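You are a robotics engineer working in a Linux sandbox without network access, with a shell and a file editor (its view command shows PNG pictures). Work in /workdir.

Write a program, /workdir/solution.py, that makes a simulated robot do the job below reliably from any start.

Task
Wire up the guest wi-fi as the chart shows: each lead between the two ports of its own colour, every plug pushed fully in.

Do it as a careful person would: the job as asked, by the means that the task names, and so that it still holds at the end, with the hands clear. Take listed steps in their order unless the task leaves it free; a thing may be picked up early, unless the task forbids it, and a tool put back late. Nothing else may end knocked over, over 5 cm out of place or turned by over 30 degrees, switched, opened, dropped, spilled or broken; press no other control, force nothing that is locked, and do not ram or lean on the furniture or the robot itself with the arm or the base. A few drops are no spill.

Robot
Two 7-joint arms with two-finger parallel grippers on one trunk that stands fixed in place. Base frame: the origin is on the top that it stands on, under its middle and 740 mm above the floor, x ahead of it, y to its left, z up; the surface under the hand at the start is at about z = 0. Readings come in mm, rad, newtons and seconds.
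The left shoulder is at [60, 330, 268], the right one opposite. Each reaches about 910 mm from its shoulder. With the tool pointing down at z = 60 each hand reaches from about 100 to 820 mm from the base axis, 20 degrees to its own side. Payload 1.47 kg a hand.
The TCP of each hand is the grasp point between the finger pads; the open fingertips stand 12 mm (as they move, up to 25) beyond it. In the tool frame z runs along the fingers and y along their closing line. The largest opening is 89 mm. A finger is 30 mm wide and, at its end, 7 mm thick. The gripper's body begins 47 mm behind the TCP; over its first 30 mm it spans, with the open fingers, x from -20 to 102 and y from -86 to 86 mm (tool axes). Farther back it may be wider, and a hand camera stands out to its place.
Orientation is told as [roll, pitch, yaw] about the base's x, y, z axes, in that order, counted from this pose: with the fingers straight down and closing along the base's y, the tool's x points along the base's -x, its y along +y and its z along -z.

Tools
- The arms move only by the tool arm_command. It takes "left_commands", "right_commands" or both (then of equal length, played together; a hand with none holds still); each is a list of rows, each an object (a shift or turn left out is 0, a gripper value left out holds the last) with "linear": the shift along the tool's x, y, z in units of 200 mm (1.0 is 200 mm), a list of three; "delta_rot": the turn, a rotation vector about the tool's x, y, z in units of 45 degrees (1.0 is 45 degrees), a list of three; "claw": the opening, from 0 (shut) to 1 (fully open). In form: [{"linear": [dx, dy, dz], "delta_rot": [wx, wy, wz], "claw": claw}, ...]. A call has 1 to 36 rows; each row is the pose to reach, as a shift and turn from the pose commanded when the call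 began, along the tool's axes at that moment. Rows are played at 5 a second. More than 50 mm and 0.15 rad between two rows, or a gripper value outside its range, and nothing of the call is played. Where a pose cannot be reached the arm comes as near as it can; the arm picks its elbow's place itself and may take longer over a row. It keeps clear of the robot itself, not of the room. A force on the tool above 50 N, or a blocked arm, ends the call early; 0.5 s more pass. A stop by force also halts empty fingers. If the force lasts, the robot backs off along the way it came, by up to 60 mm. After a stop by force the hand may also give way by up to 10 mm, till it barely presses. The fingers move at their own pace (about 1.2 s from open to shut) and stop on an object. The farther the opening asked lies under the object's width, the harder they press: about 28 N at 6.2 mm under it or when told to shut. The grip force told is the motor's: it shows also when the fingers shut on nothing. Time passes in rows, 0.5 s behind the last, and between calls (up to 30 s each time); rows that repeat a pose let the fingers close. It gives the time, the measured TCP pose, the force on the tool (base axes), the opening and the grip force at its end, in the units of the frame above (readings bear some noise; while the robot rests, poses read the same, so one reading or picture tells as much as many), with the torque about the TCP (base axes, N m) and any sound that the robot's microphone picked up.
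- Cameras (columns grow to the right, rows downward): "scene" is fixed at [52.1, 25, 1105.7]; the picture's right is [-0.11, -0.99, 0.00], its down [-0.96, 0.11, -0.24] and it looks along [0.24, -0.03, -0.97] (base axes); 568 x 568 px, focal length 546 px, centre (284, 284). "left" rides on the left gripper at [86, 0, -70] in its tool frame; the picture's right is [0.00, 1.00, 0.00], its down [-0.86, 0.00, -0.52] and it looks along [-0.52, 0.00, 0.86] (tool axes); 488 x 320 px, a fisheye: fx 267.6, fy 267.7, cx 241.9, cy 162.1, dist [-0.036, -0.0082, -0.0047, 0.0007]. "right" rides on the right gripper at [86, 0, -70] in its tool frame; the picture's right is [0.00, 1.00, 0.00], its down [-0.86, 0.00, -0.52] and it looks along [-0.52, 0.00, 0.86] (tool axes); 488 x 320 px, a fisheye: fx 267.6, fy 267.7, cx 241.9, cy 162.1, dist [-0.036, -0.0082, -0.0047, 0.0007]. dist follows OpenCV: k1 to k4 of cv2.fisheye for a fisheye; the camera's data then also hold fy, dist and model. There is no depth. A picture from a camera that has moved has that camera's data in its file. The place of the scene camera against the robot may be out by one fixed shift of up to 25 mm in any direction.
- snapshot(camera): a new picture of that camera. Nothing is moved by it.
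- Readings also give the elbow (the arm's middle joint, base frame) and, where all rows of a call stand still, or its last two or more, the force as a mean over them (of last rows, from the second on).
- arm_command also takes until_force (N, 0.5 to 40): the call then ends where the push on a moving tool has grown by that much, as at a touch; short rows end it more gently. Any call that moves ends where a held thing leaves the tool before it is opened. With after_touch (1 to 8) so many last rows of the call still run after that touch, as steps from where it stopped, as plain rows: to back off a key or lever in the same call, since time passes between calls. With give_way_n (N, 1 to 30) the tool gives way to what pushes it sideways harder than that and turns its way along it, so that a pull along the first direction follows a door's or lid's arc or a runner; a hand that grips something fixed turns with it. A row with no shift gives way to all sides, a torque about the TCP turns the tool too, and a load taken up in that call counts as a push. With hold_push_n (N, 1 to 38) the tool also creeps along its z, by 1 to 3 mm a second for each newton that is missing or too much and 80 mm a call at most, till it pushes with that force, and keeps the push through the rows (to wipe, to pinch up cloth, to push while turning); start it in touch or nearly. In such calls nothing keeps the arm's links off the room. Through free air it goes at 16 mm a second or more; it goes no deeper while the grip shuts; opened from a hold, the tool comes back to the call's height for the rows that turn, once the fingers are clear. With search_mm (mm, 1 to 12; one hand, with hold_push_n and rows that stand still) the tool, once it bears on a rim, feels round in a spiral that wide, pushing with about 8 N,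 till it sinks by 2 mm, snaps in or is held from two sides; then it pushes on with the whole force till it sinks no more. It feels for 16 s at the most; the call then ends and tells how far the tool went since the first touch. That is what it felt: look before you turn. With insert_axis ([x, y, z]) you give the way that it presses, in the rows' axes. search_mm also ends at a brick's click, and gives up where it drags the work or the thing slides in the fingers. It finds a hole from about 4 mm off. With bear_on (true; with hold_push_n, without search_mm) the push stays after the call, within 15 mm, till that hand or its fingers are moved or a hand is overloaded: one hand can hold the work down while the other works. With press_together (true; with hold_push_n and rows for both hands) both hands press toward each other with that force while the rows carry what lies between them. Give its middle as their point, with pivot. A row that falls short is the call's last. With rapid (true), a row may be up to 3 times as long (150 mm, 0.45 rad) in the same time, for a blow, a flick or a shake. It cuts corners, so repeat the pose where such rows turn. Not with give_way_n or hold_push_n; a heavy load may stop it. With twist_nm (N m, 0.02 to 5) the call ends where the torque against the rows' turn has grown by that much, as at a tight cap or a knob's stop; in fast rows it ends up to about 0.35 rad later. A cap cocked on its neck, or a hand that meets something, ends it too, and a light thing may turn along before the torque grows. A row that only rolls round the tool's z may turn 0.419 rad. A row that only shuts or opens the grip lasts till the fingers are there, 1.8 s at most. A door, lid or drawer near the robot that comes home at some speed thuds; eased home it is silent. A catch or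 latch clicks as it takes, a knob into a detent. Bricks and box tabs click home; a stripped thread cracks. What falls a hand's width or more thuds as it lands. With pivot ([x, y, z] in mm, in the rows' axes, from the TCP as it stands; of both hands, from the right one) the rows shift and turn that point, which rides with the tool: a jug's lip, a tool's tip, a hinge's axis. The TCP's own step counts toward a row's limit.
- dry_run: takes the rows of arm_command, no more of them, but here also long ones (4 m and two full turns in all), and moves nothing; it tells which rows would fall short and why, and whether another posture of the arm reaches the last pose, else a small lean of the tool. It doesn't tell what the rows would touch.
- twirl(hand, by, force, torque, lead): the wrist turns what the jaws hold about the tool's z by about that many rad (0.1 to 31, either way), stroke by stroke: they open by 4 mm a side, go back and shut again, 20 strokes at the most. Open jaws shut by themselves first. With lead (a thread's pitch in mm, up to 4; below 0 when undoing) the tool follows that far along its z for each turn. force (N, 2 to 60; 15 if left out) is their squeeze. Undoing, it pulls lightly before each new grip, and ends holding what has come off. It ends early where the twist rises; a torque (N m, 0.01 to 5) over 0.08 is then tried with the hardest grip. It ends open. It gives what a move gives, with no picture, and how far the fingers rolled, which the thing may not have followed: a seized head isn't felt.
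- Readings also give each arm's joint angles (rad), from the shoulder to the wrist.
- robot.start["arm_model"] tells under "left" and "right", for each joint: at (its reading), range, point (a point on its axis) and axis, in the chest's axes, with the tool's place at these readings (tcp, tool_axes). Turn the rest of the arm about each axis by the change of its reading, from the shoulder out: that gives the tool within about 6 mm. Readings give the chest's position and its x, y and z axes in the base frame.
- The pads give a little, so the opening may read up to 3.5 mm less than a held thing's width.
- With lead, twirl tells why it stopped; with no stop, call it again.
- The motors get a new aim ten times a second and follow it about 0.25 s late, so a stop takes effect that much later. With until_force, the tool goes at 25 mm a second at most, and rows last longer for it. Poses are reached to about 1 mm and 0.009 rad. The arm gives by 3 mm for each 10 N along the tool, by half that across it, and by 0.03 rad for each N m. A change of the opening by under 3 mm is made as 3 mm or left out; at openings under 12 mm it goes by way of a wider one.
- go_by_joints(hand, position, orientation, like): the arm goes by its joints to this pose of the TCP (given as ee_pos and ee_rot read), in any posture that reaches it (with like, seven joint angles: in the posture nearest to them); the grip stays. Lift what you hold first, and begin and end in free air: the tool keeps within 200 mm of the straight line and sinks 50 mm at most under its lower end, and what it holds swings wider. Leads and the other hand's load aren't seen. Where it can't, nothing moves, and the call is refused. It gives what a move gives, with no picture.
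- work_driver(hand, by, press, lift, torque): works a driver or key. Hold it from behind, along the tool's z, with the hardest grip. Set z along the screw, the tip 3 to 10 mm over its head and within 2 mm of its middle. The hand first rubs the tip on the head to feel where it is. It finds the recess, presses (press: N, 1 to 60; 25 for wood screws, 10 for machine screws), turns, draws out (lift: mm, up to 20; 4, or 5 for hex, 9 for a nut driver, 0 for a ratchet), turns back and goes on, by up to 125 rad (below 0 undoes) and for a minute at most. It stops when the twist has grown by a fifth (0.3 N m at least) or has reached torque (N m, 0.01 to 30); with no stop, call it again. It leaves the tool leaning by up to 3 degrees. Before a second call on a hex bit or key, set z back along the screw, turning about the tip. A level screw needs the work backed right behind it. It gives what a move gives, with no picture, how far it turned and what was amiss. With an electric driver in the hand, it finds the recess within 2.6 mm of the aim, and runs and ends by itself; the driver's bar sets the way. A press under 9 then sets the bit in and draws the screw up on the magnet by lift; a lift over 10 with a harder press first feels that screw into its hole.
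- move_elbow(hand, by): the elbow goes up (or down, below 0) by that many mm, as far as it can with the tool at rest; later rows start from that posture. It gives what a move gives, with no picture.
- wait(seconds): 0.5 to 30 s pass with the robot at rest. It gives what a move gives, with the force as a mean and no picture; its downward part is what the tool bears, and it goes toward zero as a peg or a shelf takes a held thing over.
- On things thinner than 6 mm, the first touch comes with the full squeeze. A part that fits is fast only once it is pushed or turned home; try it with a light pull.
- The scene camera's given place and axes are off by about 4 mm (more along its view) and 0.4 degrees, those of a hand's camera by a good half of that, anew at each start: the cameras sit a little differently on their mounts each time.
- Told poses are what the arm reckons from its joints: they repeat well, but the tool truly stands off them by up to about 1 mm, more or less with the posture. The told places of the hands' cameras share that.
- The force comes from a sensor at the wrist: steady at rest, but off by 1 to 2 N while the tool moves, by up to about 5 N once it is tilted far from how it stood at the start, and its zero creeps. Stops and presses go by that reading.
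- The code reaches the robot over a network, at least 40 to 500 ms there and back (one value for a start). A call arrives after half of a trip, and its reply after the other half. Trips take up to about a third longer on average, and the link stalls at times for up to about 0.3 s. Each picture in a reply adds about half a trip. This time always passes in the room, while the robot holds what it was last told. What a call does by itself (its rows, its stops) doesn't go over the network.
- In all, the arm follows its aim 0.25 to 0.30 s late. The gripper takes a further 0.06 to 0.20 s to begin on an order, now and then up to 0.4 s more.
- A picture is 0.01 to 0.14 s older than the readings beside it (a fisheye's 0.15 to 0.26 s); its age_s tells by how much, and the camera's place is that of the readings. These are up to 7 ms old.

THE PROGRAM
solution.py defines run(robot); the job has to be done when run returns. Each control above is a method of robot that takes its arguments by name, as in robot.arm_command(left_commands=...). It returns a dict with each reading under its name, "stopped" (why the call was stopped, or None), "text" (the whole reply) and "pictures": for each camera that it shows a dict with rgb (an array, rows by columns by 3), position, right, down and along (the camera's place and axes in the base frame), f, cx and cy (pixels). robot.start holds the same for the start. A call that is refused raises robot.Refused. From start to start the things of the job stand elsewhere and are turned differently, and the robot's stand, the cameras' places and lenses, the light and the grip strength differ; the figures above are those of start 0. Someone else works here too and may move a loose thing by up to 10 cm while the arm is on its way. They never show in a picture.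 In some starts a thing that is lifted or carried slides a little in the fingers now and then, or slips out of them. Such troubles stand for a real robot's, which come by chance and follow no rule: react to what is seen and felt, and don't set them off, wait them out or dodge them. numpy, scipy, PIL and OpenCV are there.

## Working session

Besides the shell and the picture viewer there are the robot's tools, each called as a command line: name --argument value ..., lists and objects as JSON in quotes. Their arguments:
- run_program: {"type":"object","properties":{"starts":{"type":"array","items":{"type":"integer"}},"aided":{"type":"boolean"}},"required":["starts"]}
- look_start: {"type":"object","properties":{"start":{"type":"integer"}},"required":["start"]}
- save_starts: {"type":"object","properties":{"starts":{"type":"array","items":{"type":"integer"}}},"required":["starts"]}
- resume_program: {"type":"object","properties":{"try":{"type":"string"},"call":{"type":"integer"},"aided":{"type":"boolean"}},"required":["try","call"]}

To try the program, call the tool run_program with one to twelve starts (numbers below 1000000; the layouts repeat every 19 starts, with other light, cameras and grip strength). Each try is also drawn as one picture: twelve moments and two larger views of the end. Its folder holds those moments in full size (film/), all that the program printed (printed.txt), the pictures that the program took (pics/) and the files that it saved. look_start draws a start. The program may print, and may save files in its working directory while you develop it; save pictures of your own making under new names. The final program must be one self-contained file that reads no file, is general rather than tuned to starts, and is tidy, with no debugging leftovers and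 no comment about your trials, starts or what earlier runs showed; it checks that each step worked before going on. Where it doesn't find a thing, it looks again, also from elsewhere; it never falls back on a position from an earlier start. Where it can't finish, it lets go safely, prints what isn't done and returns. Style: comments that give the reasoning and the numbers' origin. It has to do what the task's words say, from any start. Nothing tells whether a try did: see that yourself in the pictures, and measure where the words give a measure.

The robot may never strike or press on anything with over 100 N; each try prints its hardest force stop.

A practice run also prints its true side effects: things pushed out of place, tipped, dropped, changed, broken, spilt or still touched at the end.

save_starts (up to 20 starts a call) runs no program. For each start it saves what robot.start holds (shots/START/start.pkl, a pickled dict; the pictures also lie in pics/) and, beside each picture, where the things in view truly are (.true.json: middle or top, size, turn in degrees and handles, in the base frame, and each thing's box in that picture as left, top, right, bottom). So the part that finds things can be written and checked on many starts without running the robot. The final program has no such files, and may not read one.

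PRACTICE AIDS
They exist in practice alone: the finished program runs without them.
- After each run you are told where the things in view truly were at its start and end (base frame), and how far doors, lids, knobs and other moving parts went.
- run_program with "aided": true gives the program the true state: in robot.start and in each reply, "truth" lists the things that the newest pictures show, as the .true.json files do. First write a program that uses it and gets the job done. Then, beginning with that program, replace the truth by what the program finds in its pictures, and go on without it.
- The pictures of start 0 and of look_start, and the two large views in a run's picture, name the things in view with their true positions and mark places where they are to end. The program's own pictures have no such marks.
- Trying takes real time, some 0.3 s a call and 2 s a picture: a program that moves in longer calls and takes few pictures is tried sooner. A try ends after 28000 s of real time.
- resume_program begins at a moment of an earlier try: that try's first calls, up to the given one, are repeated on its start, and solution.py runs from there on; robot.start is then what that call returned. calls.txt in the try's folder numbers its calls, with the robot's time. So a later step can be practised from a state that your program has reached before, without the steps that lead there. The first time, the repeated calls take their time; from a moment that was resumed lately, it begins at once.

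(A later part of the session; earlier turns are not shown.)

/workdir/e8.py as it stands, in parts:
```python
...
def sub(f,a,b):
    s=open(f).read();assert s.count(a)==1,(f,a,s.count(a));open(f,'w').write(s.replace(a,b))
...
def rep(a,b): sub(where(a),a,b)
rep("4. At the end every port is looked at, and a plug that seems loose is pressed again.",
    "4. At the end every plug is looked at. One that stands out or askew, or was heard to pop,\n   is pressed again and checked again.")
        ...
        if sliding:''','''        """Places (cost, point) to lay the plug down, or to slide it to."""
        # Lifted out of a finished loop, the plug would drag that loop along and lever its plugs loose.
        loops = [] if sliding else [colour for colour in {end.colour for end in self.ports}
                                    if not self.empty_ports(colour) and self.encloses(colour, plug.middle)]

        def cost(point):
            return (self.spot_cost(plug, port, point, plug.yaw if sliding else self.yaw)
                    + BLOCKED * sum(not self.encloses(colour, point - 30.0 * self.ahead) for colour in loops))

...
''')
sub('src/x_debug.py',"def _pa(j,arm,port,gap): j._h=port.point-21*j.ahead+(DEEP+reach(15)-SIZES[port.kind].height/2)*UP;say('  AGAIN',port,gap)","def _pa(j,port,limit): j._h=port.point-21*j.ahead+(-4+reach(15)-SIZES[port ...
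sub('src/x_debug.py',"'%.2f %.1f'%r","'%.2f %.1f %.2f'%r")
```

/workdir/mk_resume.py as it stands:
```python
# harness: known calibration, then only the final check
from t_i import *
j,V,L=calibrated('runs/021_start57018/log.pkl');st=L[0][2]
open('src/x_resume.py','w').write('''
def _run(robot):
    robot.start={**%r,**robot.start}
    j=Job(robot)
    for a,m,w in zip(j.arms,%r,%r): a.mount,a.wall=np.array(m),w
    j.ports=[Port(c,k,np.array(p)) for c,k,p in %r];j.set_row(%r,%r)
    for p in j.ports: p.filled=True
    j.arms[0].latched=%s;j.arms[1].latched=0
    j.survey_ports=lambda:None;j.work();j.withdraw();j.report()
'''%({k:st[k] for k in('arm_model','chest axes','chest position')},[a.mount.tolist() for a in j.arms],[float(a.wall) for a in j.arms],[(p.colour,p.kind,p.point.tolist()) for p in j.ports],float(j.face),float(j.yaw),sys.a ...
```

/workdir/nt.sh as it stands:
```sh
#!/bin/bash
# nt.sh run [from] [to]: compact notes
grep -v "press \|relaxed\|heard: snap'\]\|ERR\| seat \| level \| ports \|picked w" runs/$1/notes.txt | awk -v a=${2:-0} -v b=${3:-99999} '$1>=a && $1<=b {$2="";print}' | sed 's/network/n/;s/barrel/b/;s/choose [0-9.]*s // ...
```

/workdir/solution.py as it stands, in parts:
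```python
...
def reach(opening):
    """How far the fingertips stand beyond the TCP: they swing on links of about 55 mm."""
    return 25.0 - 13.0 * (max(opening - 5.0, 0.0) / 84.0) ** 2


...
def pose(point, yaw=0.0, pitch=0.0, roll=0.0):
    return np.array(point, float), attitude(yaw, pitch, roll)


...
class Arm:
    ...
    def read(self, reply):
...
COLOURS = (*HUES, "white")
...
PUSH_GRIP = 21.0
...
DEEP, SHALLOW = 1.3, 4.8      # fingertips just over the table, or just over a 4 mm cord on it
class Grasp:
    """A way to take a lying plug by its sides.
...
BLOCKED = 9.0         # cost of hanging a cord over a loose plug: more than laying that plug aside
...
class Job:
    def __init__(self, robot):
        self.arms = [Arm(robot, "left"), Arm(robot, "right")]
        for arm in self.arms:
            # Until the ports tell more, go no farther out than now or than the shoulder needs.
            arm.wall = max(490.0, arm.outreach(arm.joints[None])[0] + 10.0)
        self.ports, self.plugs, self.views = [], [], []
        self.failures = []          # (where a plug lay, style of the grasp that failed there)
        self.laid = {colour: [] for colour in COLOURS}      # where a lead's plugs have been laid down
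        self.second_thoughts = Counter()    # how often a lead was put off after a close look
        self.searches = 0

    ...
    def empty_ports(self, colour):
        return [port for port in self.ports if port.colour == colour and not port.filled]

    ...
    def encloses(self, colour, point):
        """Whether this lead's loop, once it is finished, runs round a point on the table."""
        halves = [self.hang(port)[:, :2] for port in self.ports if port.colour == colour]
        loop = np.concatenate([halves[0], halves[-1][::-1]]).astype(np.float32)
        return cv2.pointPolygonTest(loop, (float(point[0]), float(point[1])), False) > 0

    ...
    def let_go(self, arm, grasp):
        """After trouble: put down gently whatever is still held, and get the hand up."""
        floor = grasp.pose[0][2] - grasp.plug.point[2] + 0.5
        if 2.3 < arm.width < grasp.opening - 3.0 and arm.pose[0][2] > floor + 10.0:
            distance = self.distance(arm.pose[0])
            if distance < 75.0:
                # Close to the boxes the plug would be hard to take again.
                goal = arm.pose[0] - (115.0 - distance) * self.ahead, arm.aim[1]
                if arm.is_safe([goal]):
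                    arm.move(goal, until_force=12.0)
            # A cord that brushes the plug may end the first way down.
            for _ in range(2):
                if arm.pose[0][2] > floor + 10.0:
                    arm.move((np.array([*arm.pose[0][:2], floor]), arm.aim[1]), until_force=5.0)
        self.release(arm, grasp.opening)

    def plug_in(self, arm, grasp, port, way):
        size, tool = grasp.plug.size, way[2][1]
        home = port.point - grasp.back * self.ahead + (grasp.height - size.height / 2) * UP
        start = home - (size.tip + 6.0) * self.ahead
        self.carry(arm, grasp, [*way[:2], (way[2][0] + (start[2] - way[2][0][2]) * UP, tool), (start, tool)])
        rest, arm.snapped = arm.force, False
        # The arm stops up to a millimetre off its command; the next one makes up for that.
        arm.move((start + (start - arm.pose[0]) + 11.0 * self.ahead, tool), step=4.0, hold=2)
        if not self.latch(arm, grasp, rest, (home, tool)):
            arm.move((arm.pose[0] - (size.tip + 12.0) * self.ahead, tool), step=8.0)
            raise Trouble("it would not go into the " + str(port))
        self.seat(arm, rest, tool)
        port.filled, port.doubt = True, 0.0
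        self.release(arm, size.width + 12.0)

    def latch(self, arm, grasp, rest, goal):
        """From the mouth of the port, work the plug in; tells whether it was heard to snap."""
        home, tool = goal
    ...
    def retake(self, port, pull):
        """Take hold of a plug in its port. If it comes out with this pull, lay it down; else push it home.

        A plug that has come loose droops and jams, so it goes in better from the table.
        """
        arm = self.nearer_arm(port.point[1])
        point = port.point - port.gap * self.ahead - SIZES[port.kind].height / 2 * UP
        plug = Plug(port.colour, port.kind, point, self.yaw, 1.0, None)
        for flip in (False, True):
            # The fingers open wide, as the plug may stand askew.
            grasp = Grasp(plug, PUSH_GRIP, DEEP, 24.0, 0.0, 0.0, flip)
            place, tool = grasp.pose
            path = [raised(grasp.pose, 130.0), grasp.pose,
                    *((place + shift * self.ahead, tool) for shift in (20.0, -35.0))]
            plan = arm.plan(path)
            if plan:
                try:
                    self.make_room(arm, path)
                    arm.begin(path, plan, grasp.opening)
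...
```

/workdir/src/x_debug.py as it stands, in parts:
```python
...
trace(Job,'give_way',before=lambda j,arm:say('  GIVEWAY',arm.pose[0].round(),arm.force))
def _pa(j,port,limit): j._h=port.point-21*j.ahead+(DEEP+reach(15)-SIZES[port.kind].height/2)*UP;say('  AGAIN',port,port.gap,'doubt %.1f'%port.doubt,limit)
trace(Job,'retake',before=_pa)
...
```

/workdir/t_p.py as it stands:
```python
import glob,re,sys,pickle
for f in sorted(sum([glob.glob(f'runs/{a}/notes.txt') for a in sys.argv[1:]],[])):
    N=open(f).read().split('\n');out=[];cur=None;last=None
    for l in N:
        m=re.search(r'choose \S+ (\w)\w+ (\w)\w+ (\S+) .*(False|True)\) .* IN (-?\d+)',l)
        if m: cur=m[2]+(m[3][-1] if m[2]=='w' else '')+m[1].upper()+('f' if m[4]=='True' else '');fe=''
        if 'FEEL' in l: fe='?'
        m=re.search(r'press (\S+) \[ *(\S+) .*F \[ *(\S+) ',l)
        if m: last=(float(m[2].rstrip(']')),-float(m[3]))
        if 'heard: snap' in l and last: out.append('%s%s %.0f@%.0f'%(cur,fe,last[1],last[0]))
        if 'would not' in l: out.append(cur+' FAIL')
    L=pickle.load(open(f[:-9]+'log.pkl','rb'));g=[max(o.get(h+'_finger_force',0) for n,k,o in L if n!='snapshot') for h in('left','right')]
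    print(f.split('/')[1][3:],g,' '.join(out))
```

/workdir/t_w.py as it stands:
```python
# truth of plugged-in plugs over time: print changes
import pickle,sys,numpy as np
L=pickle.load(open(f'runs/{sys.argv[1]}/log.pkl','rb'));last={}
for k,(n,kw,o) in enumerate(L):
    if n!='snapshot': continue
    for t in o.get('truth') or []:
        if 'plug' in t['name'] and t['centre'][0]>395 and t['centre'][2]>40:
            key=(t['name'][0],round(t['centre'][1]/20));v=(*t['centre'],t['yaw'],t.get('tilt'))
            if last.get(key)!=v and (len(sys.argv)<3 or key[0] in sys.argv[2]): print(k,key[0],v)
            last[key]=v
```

```bash
cd /workdir; grep -v "relaxed" runs/023_start57018/notes.txt | cut -c1-170 | sed -n 8,90p; python3 t_w.py 023_start57018 w
```

```text
13 618   seat white usb-c port at y = -195 0.98 6.5 0.16 False
13 618   seat red barrel port at y = -295 0.69 1.5 -0.04 False
17 625   seat white usb-a port at y = -375 0.95 2.0 -0.12 True
17 625   AGAIN white usb-c port at y = -195 6.5 doubt 3.0 8.0
22 635 PRINT white plug: the fingers closed to 9.6 mm, which is not its width
24 640   AGAIN white usb-a port at y = -375 2.0 doubt 1.2 8.0
29 654   picked w 17.3 dz -0.5
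29 654    press -8.0 [-1.6 -0.5 -0.5] F [-0.1 -1.4 -0.3] rot [-2. -2. -6.] w 17.3
30 655    press -8.0 [-1.8 -1.  -0.3] F [ 8.  -3.2 -0.3] rot [  2. -10.  -1.] w 17.3
31 657    press -8.0 [-1.7 -0.9 -0.1] F [ 8.2 -2.8 -0.2] rot [-3. -4. -1.] w 17.3
32 658    press -8.0 [-1.7 -0.9 -0.1] F [ 8.1 -2.8 -0.2] rot [-3. -4. -1.] w 17.3
33 660    press -8.0 [-1.6 -1.   0.1] F [ 5.8 -0.4  2. ] rot [2. 4. 1.] w 17.3
34 661    press -8.0 [-1.6 -1.   0.2] F [ 8.1 -0.7 -0.2] rot [2. 5. 1.] w 17.3
35 662    press -8.0 [-1.8 -0.9 -0.1] F [ 8.8 -2.9 -0.1] rot [-0. -4. -1.] w 17.3
36 664    press -8.0 [-1.7 -1.   0.1] F [ 7.8 -0.8 -0.2] rot [-4.  3.  5.] w 17.3
37 665    press 1.0 [-1.7 -1.   0.1] F [ 8.2 -0.6 -0.2] rot [ 4.  4. -3.] w 17.3
38 667    press 14.0 [-1.6 -1.   0.2] F [-0.7 -1.8 -2. ] rot [ 3.  7. -4.] w 17.3
39 668    press 22.0 [-1.2 -0.9  0.2] F [-11.5  -1.   -1.4] rot [-2. 19.  4.] w 17.3
40 669    press 30.0 [-0.8 -0.9 -0. ] F [-19.   -0.8  -1.9] rot [ 7. 16. -4.] w 17.3
41 671    press 1.0 [-0.7 -1.  -0. ] F [-28.6  -2.   -0.9] rot [-0. 14.  3.] w 16.8
42 672    press 1.0 [-1.5 -0.9 -0.8] F [-5.8 -0.  -3.3] rot [ -2. -28.   3.] w 16.8
43 674    press 14.0 [-1.4 -0.7 -0.6] F [-2.   0.1 -0.2] rot [ -3. -19.  -5.] w 16.8
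44 675    press 22.0 [-0.8 -0.9  0.1] F [-8.1  0.2  2.1] rot [-4. 10. -2.] w 16.8
45 676    press 30.0 [-0.5 -1.2  0.3] F [-17.6  -1.4   1. ] rot [ 7. 19.  1.] w 16.8
46 678    press 1.0 [-0.6 -1.   0.1] F [-26.2  -2.5   1.3] rot [ 0. 12. -1.] w 16.8
47 679    press 1.0 [-1.3 -0.8 -0.7] F [-4.2 -2.1 -4.8] rot [ -3. -19.  -1.] w 16.8
52 691   seat white usb-c port at y = -195 0.89 5.0 0.08 True
54 694   seat white usb-a port at y = -375 0.96 1.5 -0.08 True
54 694   AGAIN white usb-c port at y = -195 5.0 doubt 1.4 32.0
59 705 PRINT white plug: the fingers closed to 0.0 mm, which is not its width
68 723 search [('w', 410.0, -218.0, 0.95)]
68 723 choose 0.7s right white usb-c [ 410. -218.] yaw -3 sc 0.95 (21.0, 1.3, -0.15, 0.0, False) open 26.0 gc 4.4 cost 8.9 plan 3.6 SLIDE[ 320. -214.] 
71 733 choose 0.1s right white usb-c [ 408. -213.] yaw -4 sc 1.00 (21.0, 1.3, -0.15, 0.0, False) open 26.0 gc 4.4 cost 6.3 plan 0.0 SLIDE[ 319. -207.] fresh
72 735   ERR right usb-c False along 1.9 side 0.1 yaw 1.2 z 5.0 tilt 89 [13.0, 9.0, 30.0]
74 740   picked w 13.1 dz 0.3
81 756 choose 0.2s right white usb-c [ 345. -207.] yaw 7 sc 0.98 (21.0, 1.3, 0.0, 0.0, False) open 26.0 gc 0.0 cost 1.5 plan 0.0 IN -195 
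83 758 choose 0.2s right white usb-c [ 345. -207.] yaw 6 sc 0.99 (21.0, 1.3, 0.0, 0.0, False) open 26.0 gc 0.0 cost -0.0 plan 0.0 IN -195 fresh
84 760   ERR right usb-c False along 1.8 side -0.2 yaw -0.7 z 5.0 tilt 86 [13.0, 9.0, 30.0]
86 765   picked w 13.1 dz -0.4
88 774    press 12.0 [-4.  -0.6  0.1] F [-6.  -1.   3.5] rot [-3.  0. -1.] w 12.8
89 776    press 18.0 [-3.6 -0.7  0.4] F [-11.5   1.2   1.6] rot [-6. 10.  3.] w 12.8
90 777    press 24.0 [-3.  -0.3  0.7] F [-15.    1.4  -0.4] rot [ 3. 12.  3.] w 12.8
91 778     # ['heard: snap']
91 778    press 14.0 [ 0.5 -0.1  0.5] F [-16.6   2.6  -3.8] rot [2. 7. 1.] w 12.8
92 780    press 22.0 [ 1.8  0.  -0. ] F [-9.6  1.3 -5.2] rot [ 2. -0. -1.] w 12.8
93 781    press 30.0 [1.9 0.1 0.1] F [-20.    0.4  -1. ] rot [-4.  3.  3.] w 12.8
94 783    press 1.0 [2.1 0.3 0.3] F [-28.9   0.2  -0.3] rot [-12.  14.   3.] w 12.8
95 784    press 1.0 [ 1.1  0.2 -0.5] F [-7.2 -3.5 -0.8] rot [  9. -26. -13.] w 12.8
102 794   seat blue network port at y = 24 0.97 -1.0 -0.04 True
102 794   seat yellow network port at y = 99 0.90 -1.5 0.00 True
104 797   seat yellow network port at y = 199 0.94 -1.0 -0.04 True
104 797   seat green network port at y = 279 0.96 -1.0 0.04 True
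106 799   seat green network port at y = 379 0.94 -1.5 0.00 True
108 802   seat red barrel port at y = -45 0.75 1.5 0.08 False
108 802   seat blue network port at y = -135 0.92 0.5 -0.04 False
112 807   seat white usb-c port at y = -195 0.95 0.0 -0.04 False
112 807   seat red barrel port at y = -295 0.71 1.0 -0.04 False
116 814   seat white usb-a port at y = -375 0.98 2.0 -0.08 True
118 822 PRINT All five leads are plugged in.
3 w (402.0, -196.0, 43.0, -87.0, 116)
3 w (406.0, -374.0, 50.0, -94.0, 91)
52 w (400.0, -194.0, 43.0, -103.0, 119)
52 w (406.0, -375.0, 50.0, -90.0, 91)
100 w (406.0, -195.0, 51.0, -90.0, 88)
```

```bash
cd /workdir; cat > e11.py <<'E'
src=open('e8.py').read()
exec(src[:src.index('rep("4. At')])
rep("""            # The fingers open wide, as the plug may stand askew.
            grasp = Grasp(plug, PUSH_GRIP, DEEP, 24.0, 0.0, 0.0, flip)""","""            # The fingers open wide and reach 6 mm under the plug, as it may stand askew or droop.
            grasp = Grasp(plug, PUSH_GRIP, -6.0, 24.0, 0.0, 0.0, flip)""")
rep("""        floor = grasp.pose[0][2] - grasp.plug.point[2] + 0.5
""","""        # The TCP's height when the plug or the fingertips, whichever are lower, are just over the table.
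        floor = grasp.pose[0][2] - grasp.plug.point[2] - min(grasp.floor, 0.0) + 0.5
""")
sub('src/x_debug.py',"j._h=port.point-21*j.ahead+(DEEP+reach(15)","j._h=port.point-21*j.ahead+(-6+reach(15)")
E
python3 e11.py; python3 dev.py; awk 'length>120' solution.py; python3 dev.py src/x_debug.py src/x_resume.py
```

```text
(no output)
```

resume_program --try "021_start57018" --call 279 --aided true

```text
start 57018: the program ran to its end; ended at 770 s after 95 calls; force stops 0; side effects: none; picture: runs/024_start57018/film.png
truly, at the start (base frame, mm): green lead middle [226.0, 341.0, 3.0]; green plug middle [287.0, 439.0, 7.0], turned -64.0 degrees; green plug middle [341.0, 332.0, 7.0], turned -63.0 degrees; yellow lead middle [202.0, 248.0, 4.0]; yellow plug middle [315.0, 275.0, 7.0], turned -107.0 degrees; yellow plug middle [275.0, 156.0, 7.0], turned -114.0 degrees; blue lead middle [225.0, 8.0, 3.0]; blue plug middle [319.0, 92.0, 7.0], turned -83.0 degrees; blue plug middle [337.0, -47.0, 7.0], turned -83.0 degrees; red lead middle [205.0, -223.0, 3.0]; red plug middle [283.0, -113.0, 6.0], turned -72.0 degrees; red plug middle [333.0, -265.0, 6.0], turned -72.0 degrees; white lead middle [267.0, -404.0, 3.0]; white plug middle [359.0, -326.0, 5.0], turned -83.0 degrees; white plug middle [376.0, -455.0, 5.0], turned -83.0 degrees
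truly, at the end (base frame, mm): green lead middle [311.0, 330.0, 31.0]; green plug middle [408.0, 380.0, 50.0], turned -90.0 degrees; green plug middle [408.0, 280.0, 50.0], turned -90.0 degrees; yellow lead middle [311.0, 151.0, 32.0]; yellow plug middle [408.0, 200.0, 50.0], turned -91.0 degrees; yellow plug middle [408.0, 100.0, 50.0], turned -90.0 degrees; blue lead middle [309.0, -54.0, 28.0]; blue plug middle [408.0, 25.0, 50.0], turned -90.0 degrees; blue plug middle [408.0, -135.0, 50.0], turned -91.0 degrees; red lead middle [316.0, -170.0, 23.0]; red plug middle [406.0, -45.0, 49.0], turned -89.0 degrees; red plug middle [407.0, -295.0, 50.0], turned -91.0 degrees; white lead middle [315.0, -264.0, 44.0]; white plug middle [406.0, -195.0, 50.0], turned -91.0 degrees; white plug middle [406.0, -375.0, 50.0], turned -90.0 degrees
All five leads are plugged in.
```

```bash
cd /workdir; grep -v "relaxed\| seat [bygr]" runs/024_start57018/notes.txt | cut -c1-150 | head -70; python3 t_w.py 024_start57018 w; python3 mk_resume.py 10; python3 dev.py src/x_debug.py src/x_resume.py
```

```text
13 618   seat white usb-c port at y = -195 0.98 6.5 0.16 False
17 624   seat white usb-a port at y = -375 0.97 2.5 -0.12 True
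17 624   AGAIN white usb-c port at y = -195 6.5 doubt 3.0 8.0
22 635   picked w 13.1 dz -0.0
22 635    press -8.0 [-6.5  0.1  0.1] F [-0.7 -1.  -0.1] rot [-2.  0. -1.] w 13.1
23 637    press -8.0 [-9.5 -0.3 -1.8] F [-0.2 -0.7 -0.2] rot [-2.  0.  1.] w 12.8
24 638    press -8.0 [-13.6   0.5  -2.7] F [-0.3 -0.5 -0.5] rot [-2.  0.  1.] w 12.8
25 640    press -8.0 [-17.8   0.1  -5.1] F [-0.3 -0.3 -0.5] rot [ 7. -0.  1.] w 12.8
28 647     # ["stopped in row 1 (right hand): the force on the tool changed by as much as was asked; the commanded pose now lies on the row's line, as
29 648     # ["stopped in row 1 (right hand): the force on the tool changed by as much as was asked; the commanded pose now lies on the row's line, as
31 654   AGAIN white usb-a port at y = -375 2.5 doubt 1.2 0.0
36 669   picked w 17.3 dz 0.4
36 669    press 14.0 [-2.2 -0.5  0.4] F [ 0.2 -1.7 -0.6] rot [-4.  0. -4.] w 17.3
37 670    press 22.0 [-1.9 -1.   0.5] F [-8.4 -3.9  1.3] rot [ 5. 12. -1.] w 17.3
38 672    press 30.0 [-1.4 -0.7  0.7] F [-17.5  -3.3   2.1] rot [ 2. 18.  3.] w 17.3
39 673    press 1.0 [-1.3 -0.7  0.7] F [-23.3  -4.8  -1.1] rot [ 2. 17. -2.] w 16.8
40 674    press 1.0 [-2.  -1.  -0.3] F [-4.6 -2.2 -3.6] rot [  0. -21.   5.] w 16.8
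41 676    press 1.0 [-1.9 -1.  -0.2] F [-4.2 -0.1 -0.8] rot [  2. -18.   6.] w 16.8
42 677    press 14.0 [-1.8 -0.7 -0. ] F [-0.4 -0.3 -0.2] rot [-7. -9. -3.] w 16.8
43 678    press 22.0 [-1.5 -0.9  0.6] F [-8.4 -0.5 -0.6] rot [ 1. 14. -4.] w 16.8
44 680    press 30.0 [-1.3 -1.   0.6] F [-17.8  -1.9   1.2] rot [ 5. 16. -3.] w 16.8
45 681    press 1.0 [-1.2 -1.1  0.7] F [-27.   -3.9  -0.1] rot [ 5. 18.  1.] w 16.8
46 683    press 1.0 [-2.  -0.9 -0.5] F [-3.8 -0.3 -5. ] rot [ -7. -28.   1.] w 16.8
51 690   seat white usb-a port at y = -375 0.97 1.0 -0.04 False
55 700 search [('w', 325.0, -185.0, 0.92)]
55 700 choose 0.2s right white usb-c [ 325. -185.] yaw 19 sc 0.92 (21.0, 1.3, 0.0, 0.0, False) open 26.0 gc 1.5 cost 4.2 plan 3.5 IN -195 
58 704 choose 0.2s right white usb-c [ 325. -185.] yaw 19 sc 0.94 (21.0, 1.3, 0.0, 0.0, False) open 26.0 gc 0.1 cost 0.4 plan 0.0 IN -195 fresh
59 706   ERR right usb-c False along 0.7 side 1.0 yaw 2.2 z 5.0 tilt 89 [13.0, 9.0, 30.0]
60 710     # ["stopped in row 2 (right hand): the force on the tool changed by as much as was asked; the commanded pose now lies on the row's line, as
62 713   picked w 13.1 dz 3.6
64 722    press 12.0 [-5.   0.4  0.3] F [-6.6 -0.3  4. ] rot [-4.  2. -4.] w 13.1
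65 723    press 18.0 [-4.2  0.   0.4] F [-10.3   0.6   1.5] rot [ 3. 10.  1.] w 13.1
66 725    press 24.0 [-2.6 -0.1  0.5] F [-14.4   1.4  -0.4] rot [-2. 14.  3.] w 13.1
67 726     # ['heard: snap']
67 726    press 14.0 [ 0.9 -0.1  0.4] F [-16.2   1.8  -3.8] rot [-3. 10.  1.] w 13.1
68 728    press 22.0 [ 0.5 -0.2 -0. ] F [-11.8   0.6  -4. ] rot [-0. -9.  1.] w 13.1
69 729    press 30.0 [0.9 0.  0.3] F [-21.3  -0.5  -0.3] rot [-7.  7. -2.] w 12.8
70 730    press 1.0 [ 1.1 -0.2  0.5] F [-28.1   1.3  -1.4] rot [-2. 14.  4.] w 13.1
71 732    press 1.0 [ 0.4 -0.1 -0.4] F [-6.  -1.3 -2.7] rot [  8. -26.  -6.] w 12.8
89 755   seat white usb-c port at y = -195 0.92 0.0 -0.04 False
93 761   seat white usb-a port at y = -375 0.96 2.0 -0.08 True
95 770 PRINT All five leads are plugged in.
3 w (402.0, -196.0, 43.0, -87.0, 116)
3 w (406.0, -374.0, 50.0, -94.0, 91)
51 w (406.0, -375.0, 50.0, -90.0, 92)
76 w (406.0, -195.0, 50.0, -91.0, 90)
```

resume_program --try "020_start57018" --call 292 --aided true

```text
start 57018: the program ran to its end; ended at 755 s after 58 calls; force stops 0; side effects: none; picture: runs/025_start57018/film.png
truly, at the start (base frame, mm): green lead middle [226.0, 341.0, 3.0]; green plug middle [287.0, 439.0, 7.0], turned -64.0 degrees; green plug middle [341.0, 332.0, 7.0], turned -63.0 degrees; yellow lead middle [202.0, 248.0, 4.0]; yellow plug middle [315.0, 275.0, 7.0], turned -107.0 degrees; yellow plug middle [275.0, 156.0, 7.0], turned -114.0 degrees; blue lead middle [225.0, 8.0, 3.0]; blue plug middle [319.0, 92.0, 7.0], turned -83.0 degrees; blue plug middle [337.0, -47.0, 7.0], turned -83.0 degrees; red lead middle [205.0, -223.0, 3.0]; red plug middle [283.0, -113.0, 6.0], turned -72.0 degrees; red plug middle [333.0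, -265.0, 6.0], turned -72.0 degrees; white lead middle [267.0, -404.0, 3.0]; white plug middle [359.0, -326.0, 5.0], turned -83.0 degrees; white plug middle [376.0, -455.0, 5.0], turned -83.0 degrees
truly, at the end (base frame, mm): green lead middle [311.0, 330.0, 31.0]; green plug middle [408.0, 380.0, 50.0], turned -90.0 degrees; green plug middle [408.0, 280.0, 50.0], turned -89.0 degrees; yellow lead middle [311.0, 150.0, 32.0]; yellow plug middle [408.0, 200.0, 50.0], turned -90.0 degrees; yellow plug middle [408.0, 100.0, 50.0], turned -89.0 degrees; blue lead middle [309.0, -54.0, 28.0]; blue plug middle [408.0, 25.0, 50.0], turned -90.0 degrees; blue plug middle [408.0, -135.0, 50.0], turned -91.0 degrees; red lead middle [314.0, -169.0, 28.0]; red plug middle [407.0, -45.0, 50.0], turned -90.0 degrees; red plug middle [407.0, -295.0, 50.0], turned -90.0 degrees; white lead middle [318.0, -263.0, 28.0]; white plug middle [406.0, -195.0, 49.0], turned -90.0 degrees; white plug middle [406.0, -375.0, 50.0], turned -90.0 degrees
All five leads are plugged in.
```

```bash
cd /workdir; cp -r src src_026; python3 dev.py src/x_debug.py; cat res.sh
```

```text
#!/bin/bash
# res.sh run: oddities of a run
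python3 t_p.py "$1_*"
for d in runs/$1_*; do s=${d#runs/}; echo "== $s ($(tail -1 $d/notes.txt | cut -d' ' -f1,2))"; W=${W:-140} ./nt.sh $s | grep -v "fresh\| IN \|search\|All five\| 2 (. hand): touch\|since the first touch" | head -${N:-14}; done
```

run_program --starts '[57018,76018,76008,76016,76014,76009]' --aided true

```text
start 57018: the program ran to its end; ended at 651 s after 302 calls; force stops 0; side effects: none; picture: runs/026_start57018/film.png
truly, at the start (base frame, mm): green lead middle [226.0, 341.0, 3.0]; green plug middle [287.0, 439.0, 7.0], turned -64.0 degrees; green plug middle [341.0, 332.0, 7.0], turned -63.0 degrees; yellow lead middle [202.0, 248.0, 4.0]; yellow plug middle [315.0, 275.0, 7.0], turned -107.0 degrees; yellow plug middle [275.0, 156.0, 7.0], turned -114.0 degrees; blue lead middle [225.0, 8.0, 3.0]; blue plug middle [319.0, 92.0, 7.0], turned -83.0 degrees; blue plug middle [337.0, -47.0, 7.0], turned -83.0 degrees; red lead middle [205.0, -223.0, 3.0]; red plug middle [283.0, -113.0, 6.0], turned -72.0 degrees; red plug middle [333.0, -265.0, 6.0], turned -72.0 degrees; white lead middle [267.0, -404.0, 3.0]; white plug middle [359.0, -326.0, 5.0], turned -83.0 degrees; white plug middle [376.0, -455.0, 5.0], turned -83.0 degrees
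truly, at the end (base frame, mm): green lead middle [311.0, 330.0, 31.0]; green plug middle [408.0, 380.0, 50.0], turned -90.0 degrees; green plug middle [408.0, 280.0, 50.0], turned -89.0 degrees; yellow lead middle [311.0, 150.0, 32.0]; yellow plug middle [408.0, 200.0, 50.0], turned -90.0 degrees; yellow plug middle [408.0, 100.0, 50.0], turned -90.0 degrees; blue lead middle [309.0, -54.0, 28.0]; blue plug middle [408.0, 25.0, 50.0], turned -90.0 degrees; blue plug middle [408.0, -135.0, 50.0], turned -91.0 degrees; red lead middle [315.0, -169.0, 27.0]; red plug middle [407.0, -45.0, 50.0], turned -90.0 degrees; red plug middle [407.0, -295.0, 50.0], turned -90.0 degrees; white lead middle [312.0, -285.0, 31.0]; white plug middle [406.0, -195.0, 50.0], turned -89.0 degrees; white plug middle [406.0, -375.0, 50.0], turned -90.0 degrees
All five leads are plugged in.

start 76018: the program ran to its end; ended at 904 s after 414 calls; force stops 0; side effects: none; picture: runs/026_start76018/film.png
truly, at the start (base frame, mm): green lead middle [226.0, 341.0, 3.0]; green plug middle [287.0, 439.0, 7.0], turned -64.0 degrees; green plug middle [341.0, 332.0, 7.0], turned -63.0 degrees; yellow lead middle [202.0, 248.0, 4.0]; yellow plug middle [315.0, 275.0, 7.0], turned -107.0 degrees; yellow plug middle [275.0, 156.0, 7.0], turned -114.0 degrees; blue lead middle [225.0, 8.0, 3.0]; blue plug middle [319.0, 92.0, 7.0], turned -83.0 degrees; blue plug middle [337.0, -47.0, 7.0], turned -83.0 degrees; red lead middle [205.0, -223.0, 3.0]; red plug middle [283.0, -113.0, 6.0], turned -72.0 degrees; red plug middle [333.0, -265.0, 6.0], turned -72.0 degrees; white lead middle [267.0, -404.0, 3.0]; white plug middle [359.0, -326.0, 5.0], turned -83.0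 degrees; white plug middle [376.0, -455.0, 5.0], turned -83.0 degrees
truly, at the end (base frame, mm): green lead middle [311.0, 330.0, 32.0]; green plug middle [408.0, 380.0, 50.0], turned -90.0 degrees; green plug middle [408.0, 280.0, 50.0], turned -90.0 degrees; yellow lead middle [311.0, 149.0, 31.0]; yellow plug middle [408.0, 200.0, 50.0], turned -90.0 degrees; yellow plug middle [408.0, 100.0, 50.0], turned -89.0 degrees; blue lead middle [310.0, -56.0, 25.0]; blue plug middle [408.0, 25.0, 50.0], turned -89.0 degrees; blue plug middle [408.0, -135.0, 50.0], turned -91.0 degrees; red lead middle [314.0, -169.0, 26.0]; red plug middle [407.0, -45.0, 50.0], turned -89.0 degrees; red plug middle [406.0, -295.0, 50.0], turned -91.0 degrees; white lead middle [313.0, -288.0, 32.0]; white plug middle [406.0, -195.0, 51.0], turned -90.0 degrees; white plug middle [406.0, -375.0, 50.0], turned -90.0 degrees
All five leads are plugged in.

start 76008: the program ran to its end; ended at 555 s after 291 calls; force stops 0; side effects: none; picture: runs/026_start76008/film.png
truly, at the start (base frame, mm): green lead middle [232.0, 412.0, 3.0]; green plug middle [347.0, 412.0, 7.0], turned -122.0 degrees; green plug middle [282.0, 307.0, 7.0], turned -123.0 degrees; yellow lead middle [233.0, 262.0, 3.0]; yellow plug middle [293.0, 360.0, 7.0], turned -63.0 degrees; yellow plug middle [348.0, 254.0, 7.0], turned -63.0 degrees; blue lead middle [254.0, 59.0, 3.0]; blue plug middle [372.0, 103.0, 7.0], turned -103.0 degrees; blue plug middle [339.0, -33.0, 7.0], turned -103.0 degrees; red lead middle [233.0, -58.0, 4.0]; red plug middle [311.0, 67.0, 6.0], turned -79.0 degrees; red plug middle [342.0, -90.0, 6.0], turned -79.0 degrees; white lead middle [160.0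, -194.0, 3.0]; white plug middle [244.0, -108.0, 5.0], turned -77.0 degrees; white plug middle [274.0, -235.0, 5.0], turned -77.0 degrees
truly, at the end (base frame, mm): green lead middle [311.0, 431.0, 30.0]; green plug middle [408.0, 480.0, 50.0], turned -91.0 degrees; green plug middle [408.0, 380.0, 50.0], turned -90.0 degrees; yellow lead middle [311.0, 249.0, 31.0]; yellow plug middle [408.0, 300.0, 50.0], turned -90.0 degrees; yellow plug middle [408.0, 200.0, 50.0], turned -89.0 degrees; blue lead middle [310.0, 45.0, 26.0]; blue plug middle [408.0, 125.0, 50.0], turned -89.0 degrees; blue plug middle [408.0, -35.0, 50.0], turned -90.0 degrees; red lead middle [318.0, -83.0, 31.0]; red plug middle [407.0, 55.0, 50.0], turned -89.0 degrees; red plug middle [407.0, -195.0, 50.0], turned -91.0 degrees; white lead middle [312.0, -185.0, 30.0]; white plug middle [406.0, -95.0, 50.0], turned -89.0 degrees; white plug middle [406.0, -275.0, 50.0], turned -90.0 degrees
All five leads are plugged in.

start 76016: the program ran to its end; ended at 645 s after 314 calls; force stops 0; side effects: none; picture: runs/026_start76016/film.png
truly, at the start (base frame, mm): green lead middle [216.0, 348.0, 3.0]; green plug middle [282.0, 442.0, 7.0], turned -66.0 degrees; green plug middle [330.0, 332.0, 7.0], turned -66.0 degrees; yellow lead middle [264.0, 219.0, 9.0]; yellow plug middle [362.0, 277.0, 7.0], turned -92.0 degrees; yellow plug middle [358.0, 157.0, 7.0], turned -92.0 degrees; blue lead middle [216.0, 57.0, 3.0]; blue plug middle [298.0, 153.0, 7.0], turned -75.0 degrees; blue plug middle [334.0, 18.0, 7.0], turned -75.0 degrees; red lead middle [165.0, -136.0, 3.0]; red plug middle [291.0, -88.0, 6.0], turned -106.0 degrees; red plug middle [248.0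, -242.0, 6.0], turned -106.0 degrees; white lead middle [260.0, -316.0, 2.0]; white plug middle [310.0, -196.0, 5.0], turned -64.0 degrees; white plug middle [368.0, -313.0, 5.0], turned -64.0 degrees
truly, at the end (base frame, mm): green lead middle [311.0, 330.0, 31.0]; green plug middle [408.0, 380.0, 50.0], turned -90.0 degrees; green plug middle [408.0, 280.0, 50.0], turned -90.0 degrees; yellow lead middle [313.0, 147.0, 39.0]; yellow plug middle [408.0, 200.0, 50.0], turned -90.0 degrees; yellow plug middle [408.0, 100.0, 50.0], turned -90.0 degrees; blue lead middle [309.0, -55.0, 28.0]; blue plug middle [408.0, 25.0, 50.0], turned -90.0 degrees; blue plug middle [408.0, -135.0, 50.0], turned -91.0 degrees; red lead middle [314.0, -169.0, 28.0]; red plug middle [407.0, -45.0, 50.0], turned -90.0 degrees; red plug middle [407.0, -295.0, 50.0], turned -90.0 degrees; white lead middle [316.0, -300.0, 28.0]; white plug middle [406.0, -195.0, 50.0], turned -90.0 degrees; white plug middle [406.0, -375.0, 50.0], turned -90.0 degrees
All five leads are plugged in.

start 76014: the program ran to its end; ended at 625 s after 298 calls; force stops 0; side effects: none; picture: runs/026_start76014/film.png
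truly, at the start (base frame, mm): green lead middle [217.0, 314.0, 3.0]; green plug middle [272.0, 415.0, 7.0], turned -59.0 degrees; green plug middle [333.0, 312.0, 7.0], turned -59.0 degrees; yellow lead middle [143.0, 74.0, 4.0]; yellow plug middle [227.0, 153.0, 7.0], turned -78.0 degrees; yellow plug middle [253.0, 36.0, 7.0], turned -78.0 degrees; blue lead middle [235.0, 55.0, 3.0]; blue plug middle [359.0, 71.0, 7.0], turned -117.0 degrees; blue plug middle [296.0, -54.0, 7.0], turned -117.0 degrees; red lead middle [185.0, -44.0, 3.0]; red plug middle [319.0, -4.0, 6.0], turned -112.0 degrees; red plug middle [259.0, -152.0, 6.0], turned -112.0 degrees; white lead middle [249.0, -235.0, 3.0]; white plug middle [368.0, -223.0, 5.0], turned -117.0 degrees; white plug middle [309.0, -339.0, 5.0], turned -117.0 degrees
truly, at the end (base frame, mm): green lead middle [311.0, 330.0, 31.0]; green plug middle [408.0, 380.0, 50.0], turned -90.0 degrees; green plug middle [408.0, 280.0, 50.0], turned -90.0 degrees; yellow lead middle [311.0, 150.0, 33.0]; yellow plug middle [408.0, 200.0, 50.0], turned -90.0 degrees; yellow plug middle [408.0, 100.0, 50.0], turned -90.0 degrees; blue lead middle [309.0, -54.0, 29.0]; blue plug middle [408.0, 25.0, 50.0], turned -90.0 degrees; blue plug middle [408.0, -135.0, 50.0], turned -91.0 degrees; red lead middle [313.0, -173.0, 29.0]; red plug middle [407.0, -45.0, 50.0], turned -90.0 degrees; red plug middle [407.0, -295.0, 50.0], turned -90.0 degrees; white lead middle [314.0, -284.0, 27.0]; white plug middle [406.0, -195.0, 50.0], turned -90.0 degrees; white plug middle [406.0, -375.0, 50.0], turned -90.0 degrees
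All five leads are plugged in.

start 76009: the program ran to its end; ended at 652 s after 331 calls; force stops 0; side effects: none; picture: runs/026_start76009/film.png
truly, at the start (base frame, mm): green lead middle [221.0, 401.0, 3.0]; green plug middle [325.0, 451.0, 7.0], turned -95.0 degrees; green plug middle [314.0, 332.0, 7.0], turned -95.0 degrees; yellow lead middle [147.0, 58.0, 4.0]; yellow plug middle [222.0, 145.0, 7.0], turned -72.0 degrees; yellow plug middle [260.0, 30.0, 7.0], turned -73.0 degrees; blue lead middle [206.0, 58.0, 3.0]; blue plug middle [321.0, 110.0, 7.0], turned -100.0 degrees; blue plug middle [296.0, -28.0, 7.0], turned -99.0 degrees; red lead middle [236.0, -224.0, 4.0]; red plug middle [305.0, -123.0, 6.0], turned -65.0 degrees; red plug middle [373.0, -268.0, 6.0], turned -65.0 degrees; white lead middle [220.0, -202.0, 3.0]; white plug middle [340.0, -194.0, 5.0], turned -119.0 degrees; white plug middle [277.0, -308.0, 5.0], turned -119.0 degrees
truly, at the end (base frame, mm): green lead middle [311.0, 330.0, 32.0]; green plug middle [408.0, 380.0, 50.0], turned -90.0 degrees; green plug middle [408.0, 280.0, 50.0], turned -89.0 degrees; yellow lead middle [311.0, 150.0, 32.0]; yellow plug middle [408.0, 200.0, 50.0], turned -90.0 degrees; yellow plug middle [408.0, 100.0, 50.0], turned -89.0 degrees; blue lead middle [308.0, -55.0, 31.0]; blue plug middle [408.0, 25.0, 50.0], turned -90.0 degrees; blue plug middle [408.0, -135.0, 50.0], turned -90.0 degrees; red lead middle [316.0, -160.0, 31.0]; red plug middle [407.0, -45.0, 50.0], turned -89.0 degrees; red plug middle [407.0, -295.0, 50.0], turned -90.0 degrees; white lead middle [314.0, -282.0, 25.0]; white plug middle [406.0, -195.0, 50.0], turned -89.0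 degrees; white plug middle [406.0, -375.0, 50.0], turned -90.0 degrees
All five leads are plugged in.
```

```bash
cd /workdir; N=9 W=110 ./res.sh 026; ./nt.sh 026_start76018 130 | grep -v "fresh" | head -40; grep -h " seat " runs/026_*/notes.txt | awk '{g=$(NF-2);s=$(NF-1);c=$(NF-3); if(g>1.6||s>0.09||s<-0.09||c<0.7) print}' | head -20
```

```text
_start57018 [28.4, 28.6] bL 14@-1 yL 15@-1 yL 17@-4 gL 12@-2 gLf 11@-0 rR 19@-2 waR 16@-1 wcRf? 13@-5 rR 10@-2 bR 15@-1
_start76008 [28.6, 29.0] gL 15@-3 yL 13@-2 bL 9@-4 rR 14@-4 bR 11@-6 waRf 12@-2 wcRf 8@-4 rL 10@-2 yLf 16@-4 gL 10@-5
_start76009 [28.8, 28.6] wcR 21@-3 gLf 15@-3 bL 15@-2 yL 14@-1 rR 18@-3 rR 8@-3 bR 16@-2 gLf 8@-4 waRf? 4@-9 yL 14@-2
_start76014 [28.6, 28.6] wcR 9@-4 waRf 8@-4 rRf 10@-3 gL 17@-5 yLf 11@-6 bR 8@-5 yLf 16@-5 bR 8@-2 rR 12@-4 gLf 8@-4
_start76016 [28.6, 28.6] waR 13@-4 rRf 20@-4 bR 10@-5 bLf 14@-3 yL 16@-3 yL 16@-3 gL 17@-5 gLf 16@-4 wcRf 7@-2 rRf 16@-3
_start76018 [28.6, 28.8] bL 15@-3 yL 14@-2 yL 14@-1 gL 16@-3 gLf 17@-4 rR 19@-3 bR 9@-5 rR 13@-4 waR 13@-3 wcRf 19@2
== 026_start57018 (302 651)
140 R blue n [342 -49] yaw 7 sc 0.91 (21,1.3,0,0,F) o28 gc 0.0 cost 6.2 plan 3.5 MOVE[301 -160]
152 R blue n [321 -167] yaw -28 sc 0.98 (21,1.3,0,0,F) o28 gc 0.0 cost 7.3 plan 0.0 MOVE[258 -42]
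183 R white usb-c [367 -325] yaw 9 sc 0.93 (21,1.3,0,0,F) o26 gc 0.0 cost 10.0 plan 4.6 MOVE[301 -320]
226 FEEL
== 026_start76008 (291 554)
213 L yellow n [298 370] yaw 41 sc 0.93 (21,1.3,0,0,F) o28 gc 0.0 cost 6.9 plan 5.1 MOVE[301 260]
225 L green n [281 229] yaw -78 sc 0.94 (3,1.3,0,0,T) o28 gc 5.0 cost 7.1 plan 0.0 MOVE[321 386]
== 026_start76009 (331 652)
197 L green n [334 456] yaw 37 sc 0.89 (21,1.3,0,0,F) o28 gc 0.0 cost 5.7 plan 1.3 MOVE[304 375]
228 R white usb-a [285 -313] yaw -34 sc 1.00 (21,1.3,0.25,0,T) o30 gc 4.2 cost 7.1 plan 2.4 MOVE[288 -401]
231 R white usb-a [288 -314] yaw -32 sc 0.90 (21,1.3,0.25,0,T) o30 gc 4.2 cost 5.2 plan 0.0 MOVE[288 -401] fre
251 FEEL
261 L yellow n [225 208] yaw 70 sc 0.87 (21,1.3,-0.25,0,F) o28 gc 4.6 cost 7.8 plan 2.0 MOVE[305 184]
306 AGAIN red b port at y = -296 2.5 doubt 1.1 0.0
== 026_start76014 (298 624)
148 L red b [321 2] yaw 40 sc 0.98 (21,1.3,0,0,F) o25 gc 0.0 cost 6.1 plan 0.0 MOVE[321 -85]
247 L green n [277 426] yaw 48 sc 0.89 (21,1.3,0.25,0,T) o28 gc 4.2 cost 6.8 plan 0.0 MOVE[288 400]
== 026_start76016 (314 644)
212 R white usb-c [318 -192] yaw 26 sc 0.90 (21,1.3,0,0,T) o26 gc 0.0 cost 5.5 plan 0.0 MOVE[301 -160]
223 R white usb-c [312 -148] yaw 50 sc 0.91 (21,1.3,0,0,F) o26 gc 0.0 cost 7.7 plan 0.0 MOVE[325 -247]
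234 R red b [251 -253] yaw -54 sc 0.98 (21,1.3,0.25,0,T) o25 gc 4.2 cost 8.1 plan 4.4 MOVE[290 -161]
248 R white usb-c [340 -236] yaw 26 sc 0.97 (21,1.3,0.25,0,F) o26 gc 4.2 cost 9.8 plan 0.0 MOVE[307 -321]
250 R white usb-c [341 -236] yaw 27 sc 1.00 (21,1.3,0.25,0,F) o26 gc 4.2 cost 8.2 plan 0.0 MOVE[307 -321] fres
== 026_start76018 (414 904)
166 R red b [291 -110] yaw 26 sc 0.95 (21,1.3,0,0,F) o25 gc 0.0 cost 5.8 plan 0.0 MOVE[302 -165]
215 R white usb-c [383 -458] yaw 2 sc 0.90 (21,1.3,0,0,F) o26 gc 0.4 cost 7.8 plan 3.5 MOVE[302 -408]
237 R white usb-c [365 -327] yaw -18 sc 0.98 (21,1.3,-0.15,0,F) o26 gc 4.4 cost 6.7 plan 3.6 MOVE[298 -187]
240 R white usb-c [366 -327] yaw -19 sc 1.00 (21,1.3,-0.15,0,F) o26 gc 4.4 cost 4.3 plan 0.0 MOVE[298 -187] fr
251 R white usb-c [317 -173] yaw 42 sc 0.92 (3,1.3,0,0,F) o26 gc 6.5 cost 11.2 plan 0.0 MOVE[340 -236]
251 R white usb-c [317 -173] yaw 42 sc 0.92 (3,1.3,0,0,F) o26 gc 6.5 cost 11.2 plan 0.0 MOVE[340 -236]
257 R white usb-c [317 -173] yaw 42 sc 0.92 (3,1.3,0,0,F) o26 gc 6.5 cost 11.8 plan 2.3 MOVE[340 -236]
270 R white usb-c [344 -235] yaw 21 sc 0.91 (3,1.3,0,0,F) o26 gc 5.0 cost 14.1 plan 6.8 MOVE[340 -171]
273 R white usb-c [343 -237] yaw 23 sc 0.95 (21,1.3,0,0,F) o26 gc 0.2 cost 12.3 plan 5.0 MOVE[322 -178]
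143 R red b [339 -264] yaw 15 sc 0.93 (21,1.3,0,0,F) o25 gc 0.0 cost 4.2 plan 6.1 IN -295
166 R red b [291 -110] yaw 26 sc 0.95 (21,1.3,0,0,F) o25 gc 0.0 cost 5.8 plan 0.0 MOVE[302 -165]
173 # [" 2 (R hand): touch
177 R blue n [342 -45] yaw 11 sc 0.97 (21,1.3,0,0,F) o28 gc 0.0 cost 1.6 plan 0.0 IN -135
196 R red b [322 -163] yaw 2 sc 0.97 (21,1.3,0,0,F) o25 gc 0.0 cost 1.7 plan 0.0 IN -45
215 R white usb-c [383 -458] yaw 2 sc 0.90 (21,1.3,0,0,F) o26 gc 0.4 cost 7.8 plan 3.5 MOVE[302 -408]
237 R white usb-c [365 -327] yaw -18 sc 0.98 (21,1.3,-0.15,0,F) o26 gc 4.4 cost 6.7 plan 3.6 MOVE[298 -187]
249 R white usb-c [316 -173] yaw 42 sc 0.87 (21,1.3,0,0,T) o22 gc 1.9 cost 3.9 plan 0.0 IN -195
251 R white usb-c [317 -173] yaw 42 sc 0.92 (3,1.3,0,0,F) o26 gc 6.5 cost 11.2 plan 0.0 MOVE[340 -236]
251 R white usb-c [317 -173] yaw 42 sc 0.92 (3,1.3,0,0,F) o26 gc 6.5 cost 11.2 plan 0.0 MOVE[340 -236]
253 R white usb-c [317 -173] yaw 44 sc 0.93 (21,1.3,0,0,T) o26 gc 1.5 cost 3.9 plan 2.3 IN -195
257 R white usb-c [317 -173] yaw 42 sc 0.92 (3,1.3,0,0,F) o26 gc 6.5 cost 11.8 plan 2.3 MOVE[340 -236]
270 R white usb-c [344 -235] yaw 21 sc 0.91 (3,1.3,0,0,F) o26 gc 5.0 cost 14.1 plan 6.8 MOVE[340 -171]
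273 R white usb-c [343 -237] yaw 23 sc 0.95 (21,1.3,0,0,F) o26 gc 0.2 cost 12.3 plan 5.0 MOVE[322 -178]
279 # [" 2 (R hand): touch
287 R white usb-c [341 -167] yaw 32 sc 0.99 (21,1.3,0,0,F) o26 gc 0.0 cost 13.7 plan 0.0 MOVE[323 -243]
294 # [" 2 (R hand): touch
298 R white usb-c [343 -233] yaw 22 sc 0.92 (3,1.3,0,0,F) o26 gc 5.0 cost 19.0 plan 6.8 MOVE[340 -168]
312 R white usb-c [341 -166] yaw 34 sc 0.99 (21,1.3,0,0,F) o26 gc 0.0 cost 19.7 plan 3.5 MOVE[323 -243]
321 # [" 2 (R hand): touch
325 R white usb-c [343 -235] yaw 23 sc 0.90 (3,1.3,0,0,F) o26 gc 5.0 cost 24.0 plan 5.9 MOVE[340 -171]
339 R white usb-c [342 -169] yaw 32 sc 0.99 (21,1.3,0,0,F) o26 gc 0.0 cost 24.9 plan 3.3 MOVE[323 -243]
352 R white usb-c [343 -234] yaw 22 sc 0.90 (3,1.3,0,0,F) o26 gc 5.0 cost 29.1 plan 6.5 MOVE[340 -170]
366 R white usb-c [341 -168] yaw 34 sc 0.99 (21,1.3,-0.15,0,T) o26 gc 4.4 cost 28.5 plan 0.0 MOVE[318 -100]
377 R white usb-c [331 -87] yaw 46 sc 0.99 (21,1.3,0,0,T) o26 gc 1.5 cost 3.1 plan 0.0 IN -195
381 # [" 2 (R hand): touch
414 PRINT All five leads are plugged in.
302 600   seat blue network port at y = -135 0.97 2.0 0.00 True
304 603   seat white usb-c port at y = -195 0.97 2.0 0.04 True
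304 603   seat red barrel port at y = -296 0.78 2.5 -0.04 True
306 605   seat white usb-a port at y = -376 1.00 2.0 0.00 True
```

```bash
cd /workdir; cat > e12.py <<'E'
src=open('e8.py').read()
exec(src[:src.index('rep("4. At')])
rep("""        # Lifted out of a finished loop, the plug would drag that loop along and lever its plugs loose.
        loops = [] if sliding else [colour for colour in {end.colour for end in self.ports}
                                    if not self.empty_ports(colour) and self.encloses(colour, plug.middle)]
""","""        # Lifted out of a loop that lies over its cord, the plug would drag that loop along and
        # could lever its plugs loose. That is worse than a second grasp.
        loops = [colour for colour in self.loops_over[plug.colour]
                 if not sliding and self.encloses(colour, plug.middle)]
""")
rep("+ BLOCKED * sum(not self.encloses(","+ 5.0 * sum(not self.encloses(")
rep("""        self.second_thoughts = Counter()""","""        self.loops_over = {colour: set() for colour in COLOURS}     # loops closed round a lead's loose plug
        self.second_thoughts = Counter()""")
rep("""        port.filled, port.doubt = True, 0.0
""","""        port.filled, port.doubt = True, 0.0
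        for plug in self.plugs:
            if not self.empty_ports(port.colour) and self.encloses(port.colour, plug.middle):
                self.loops_over[plug.colour].add(port.colour)
""")
E
python3 e12.py; python3 dev.py; awk 'length>120' solution.py; grep -n "def free_spots" -A30 solution.py; python3 dev.py src/x_debug.py
```

```text
1153:    def free_spots(self, plug, port, sliding):
1154-        """Places (cost, point) to lay the plug down, or to slide it to."""
1155-        # Lifted out of a loop that lies over its cord, the plug would drag that loop along and
1156-        # could lever its plugs loose. That is worse than a second grasp.
1157-        loops = [colour for colour in self.loops_over[plug.colour]
1158-                 if not sliding and self.encloses(colour, plug.middle)]
1159-
1160-        def cost(point):
1161-            return (self.spot_cost(plug, port, point, plug.yaw if sliding else self.yaw)
1162-                    + 5.0 * sum(not self.encloses(colour, point - 30.0 * self.ahead) for colour in loops))
1163-
1164-        if sliding:
1165-            # The way there must not lead through another plug.
1166-            rows = [[plug.at(*step)] for step in SLIDES if self.distance(plug.at(*step)) > 35.0 and all(
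1167-                np.linalg.norm(plug.at(step[0] / 2 - 15.0, step[1] / 2) - other.middle) > 35.0
1168-                for other in self.plugs if other is not plug)]
1169-        else:
1170-            # From 90 mm on, the camera clears the boxes whichever way round the hand is turned;
1171-            # a hand that leans far over needs twice that.
1172-            ends = sorted([plug.point @ self.across, port.point @ self.across])
1173-            along = np.arange(ends[0] - 100.0, ends[1] + 100.0, 15.0)
1174-            rows = [[self.before_row(distance, sideways, 0.0) for sideways in along]
1175-                    for distance in (72.0, 92.0, 112.0, 135.0, 165.0, 195.0)]
1176-        return [(-merit, point) for row in rows for merit, point in strongest(
1177-            [(-cost(point), point) for point in row if np.linalg.norm(point - plug.point) > 25.0], 25.0)[:4]]
1178-
1179-    def ways_to_spots(self, grasp, spots):
1180-        """Ways (cost, poses) to carry the plug to a spot, lay it down and go up again."""
1181-        for cost, point in spots:
1182-            # Turned only a little, the hand reaches spots where it could not turn all the way.
1183-            for final in (grasp.yaw,) if grasp.covered else (self.yaw, 0.7 * grasp.yaw):
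```

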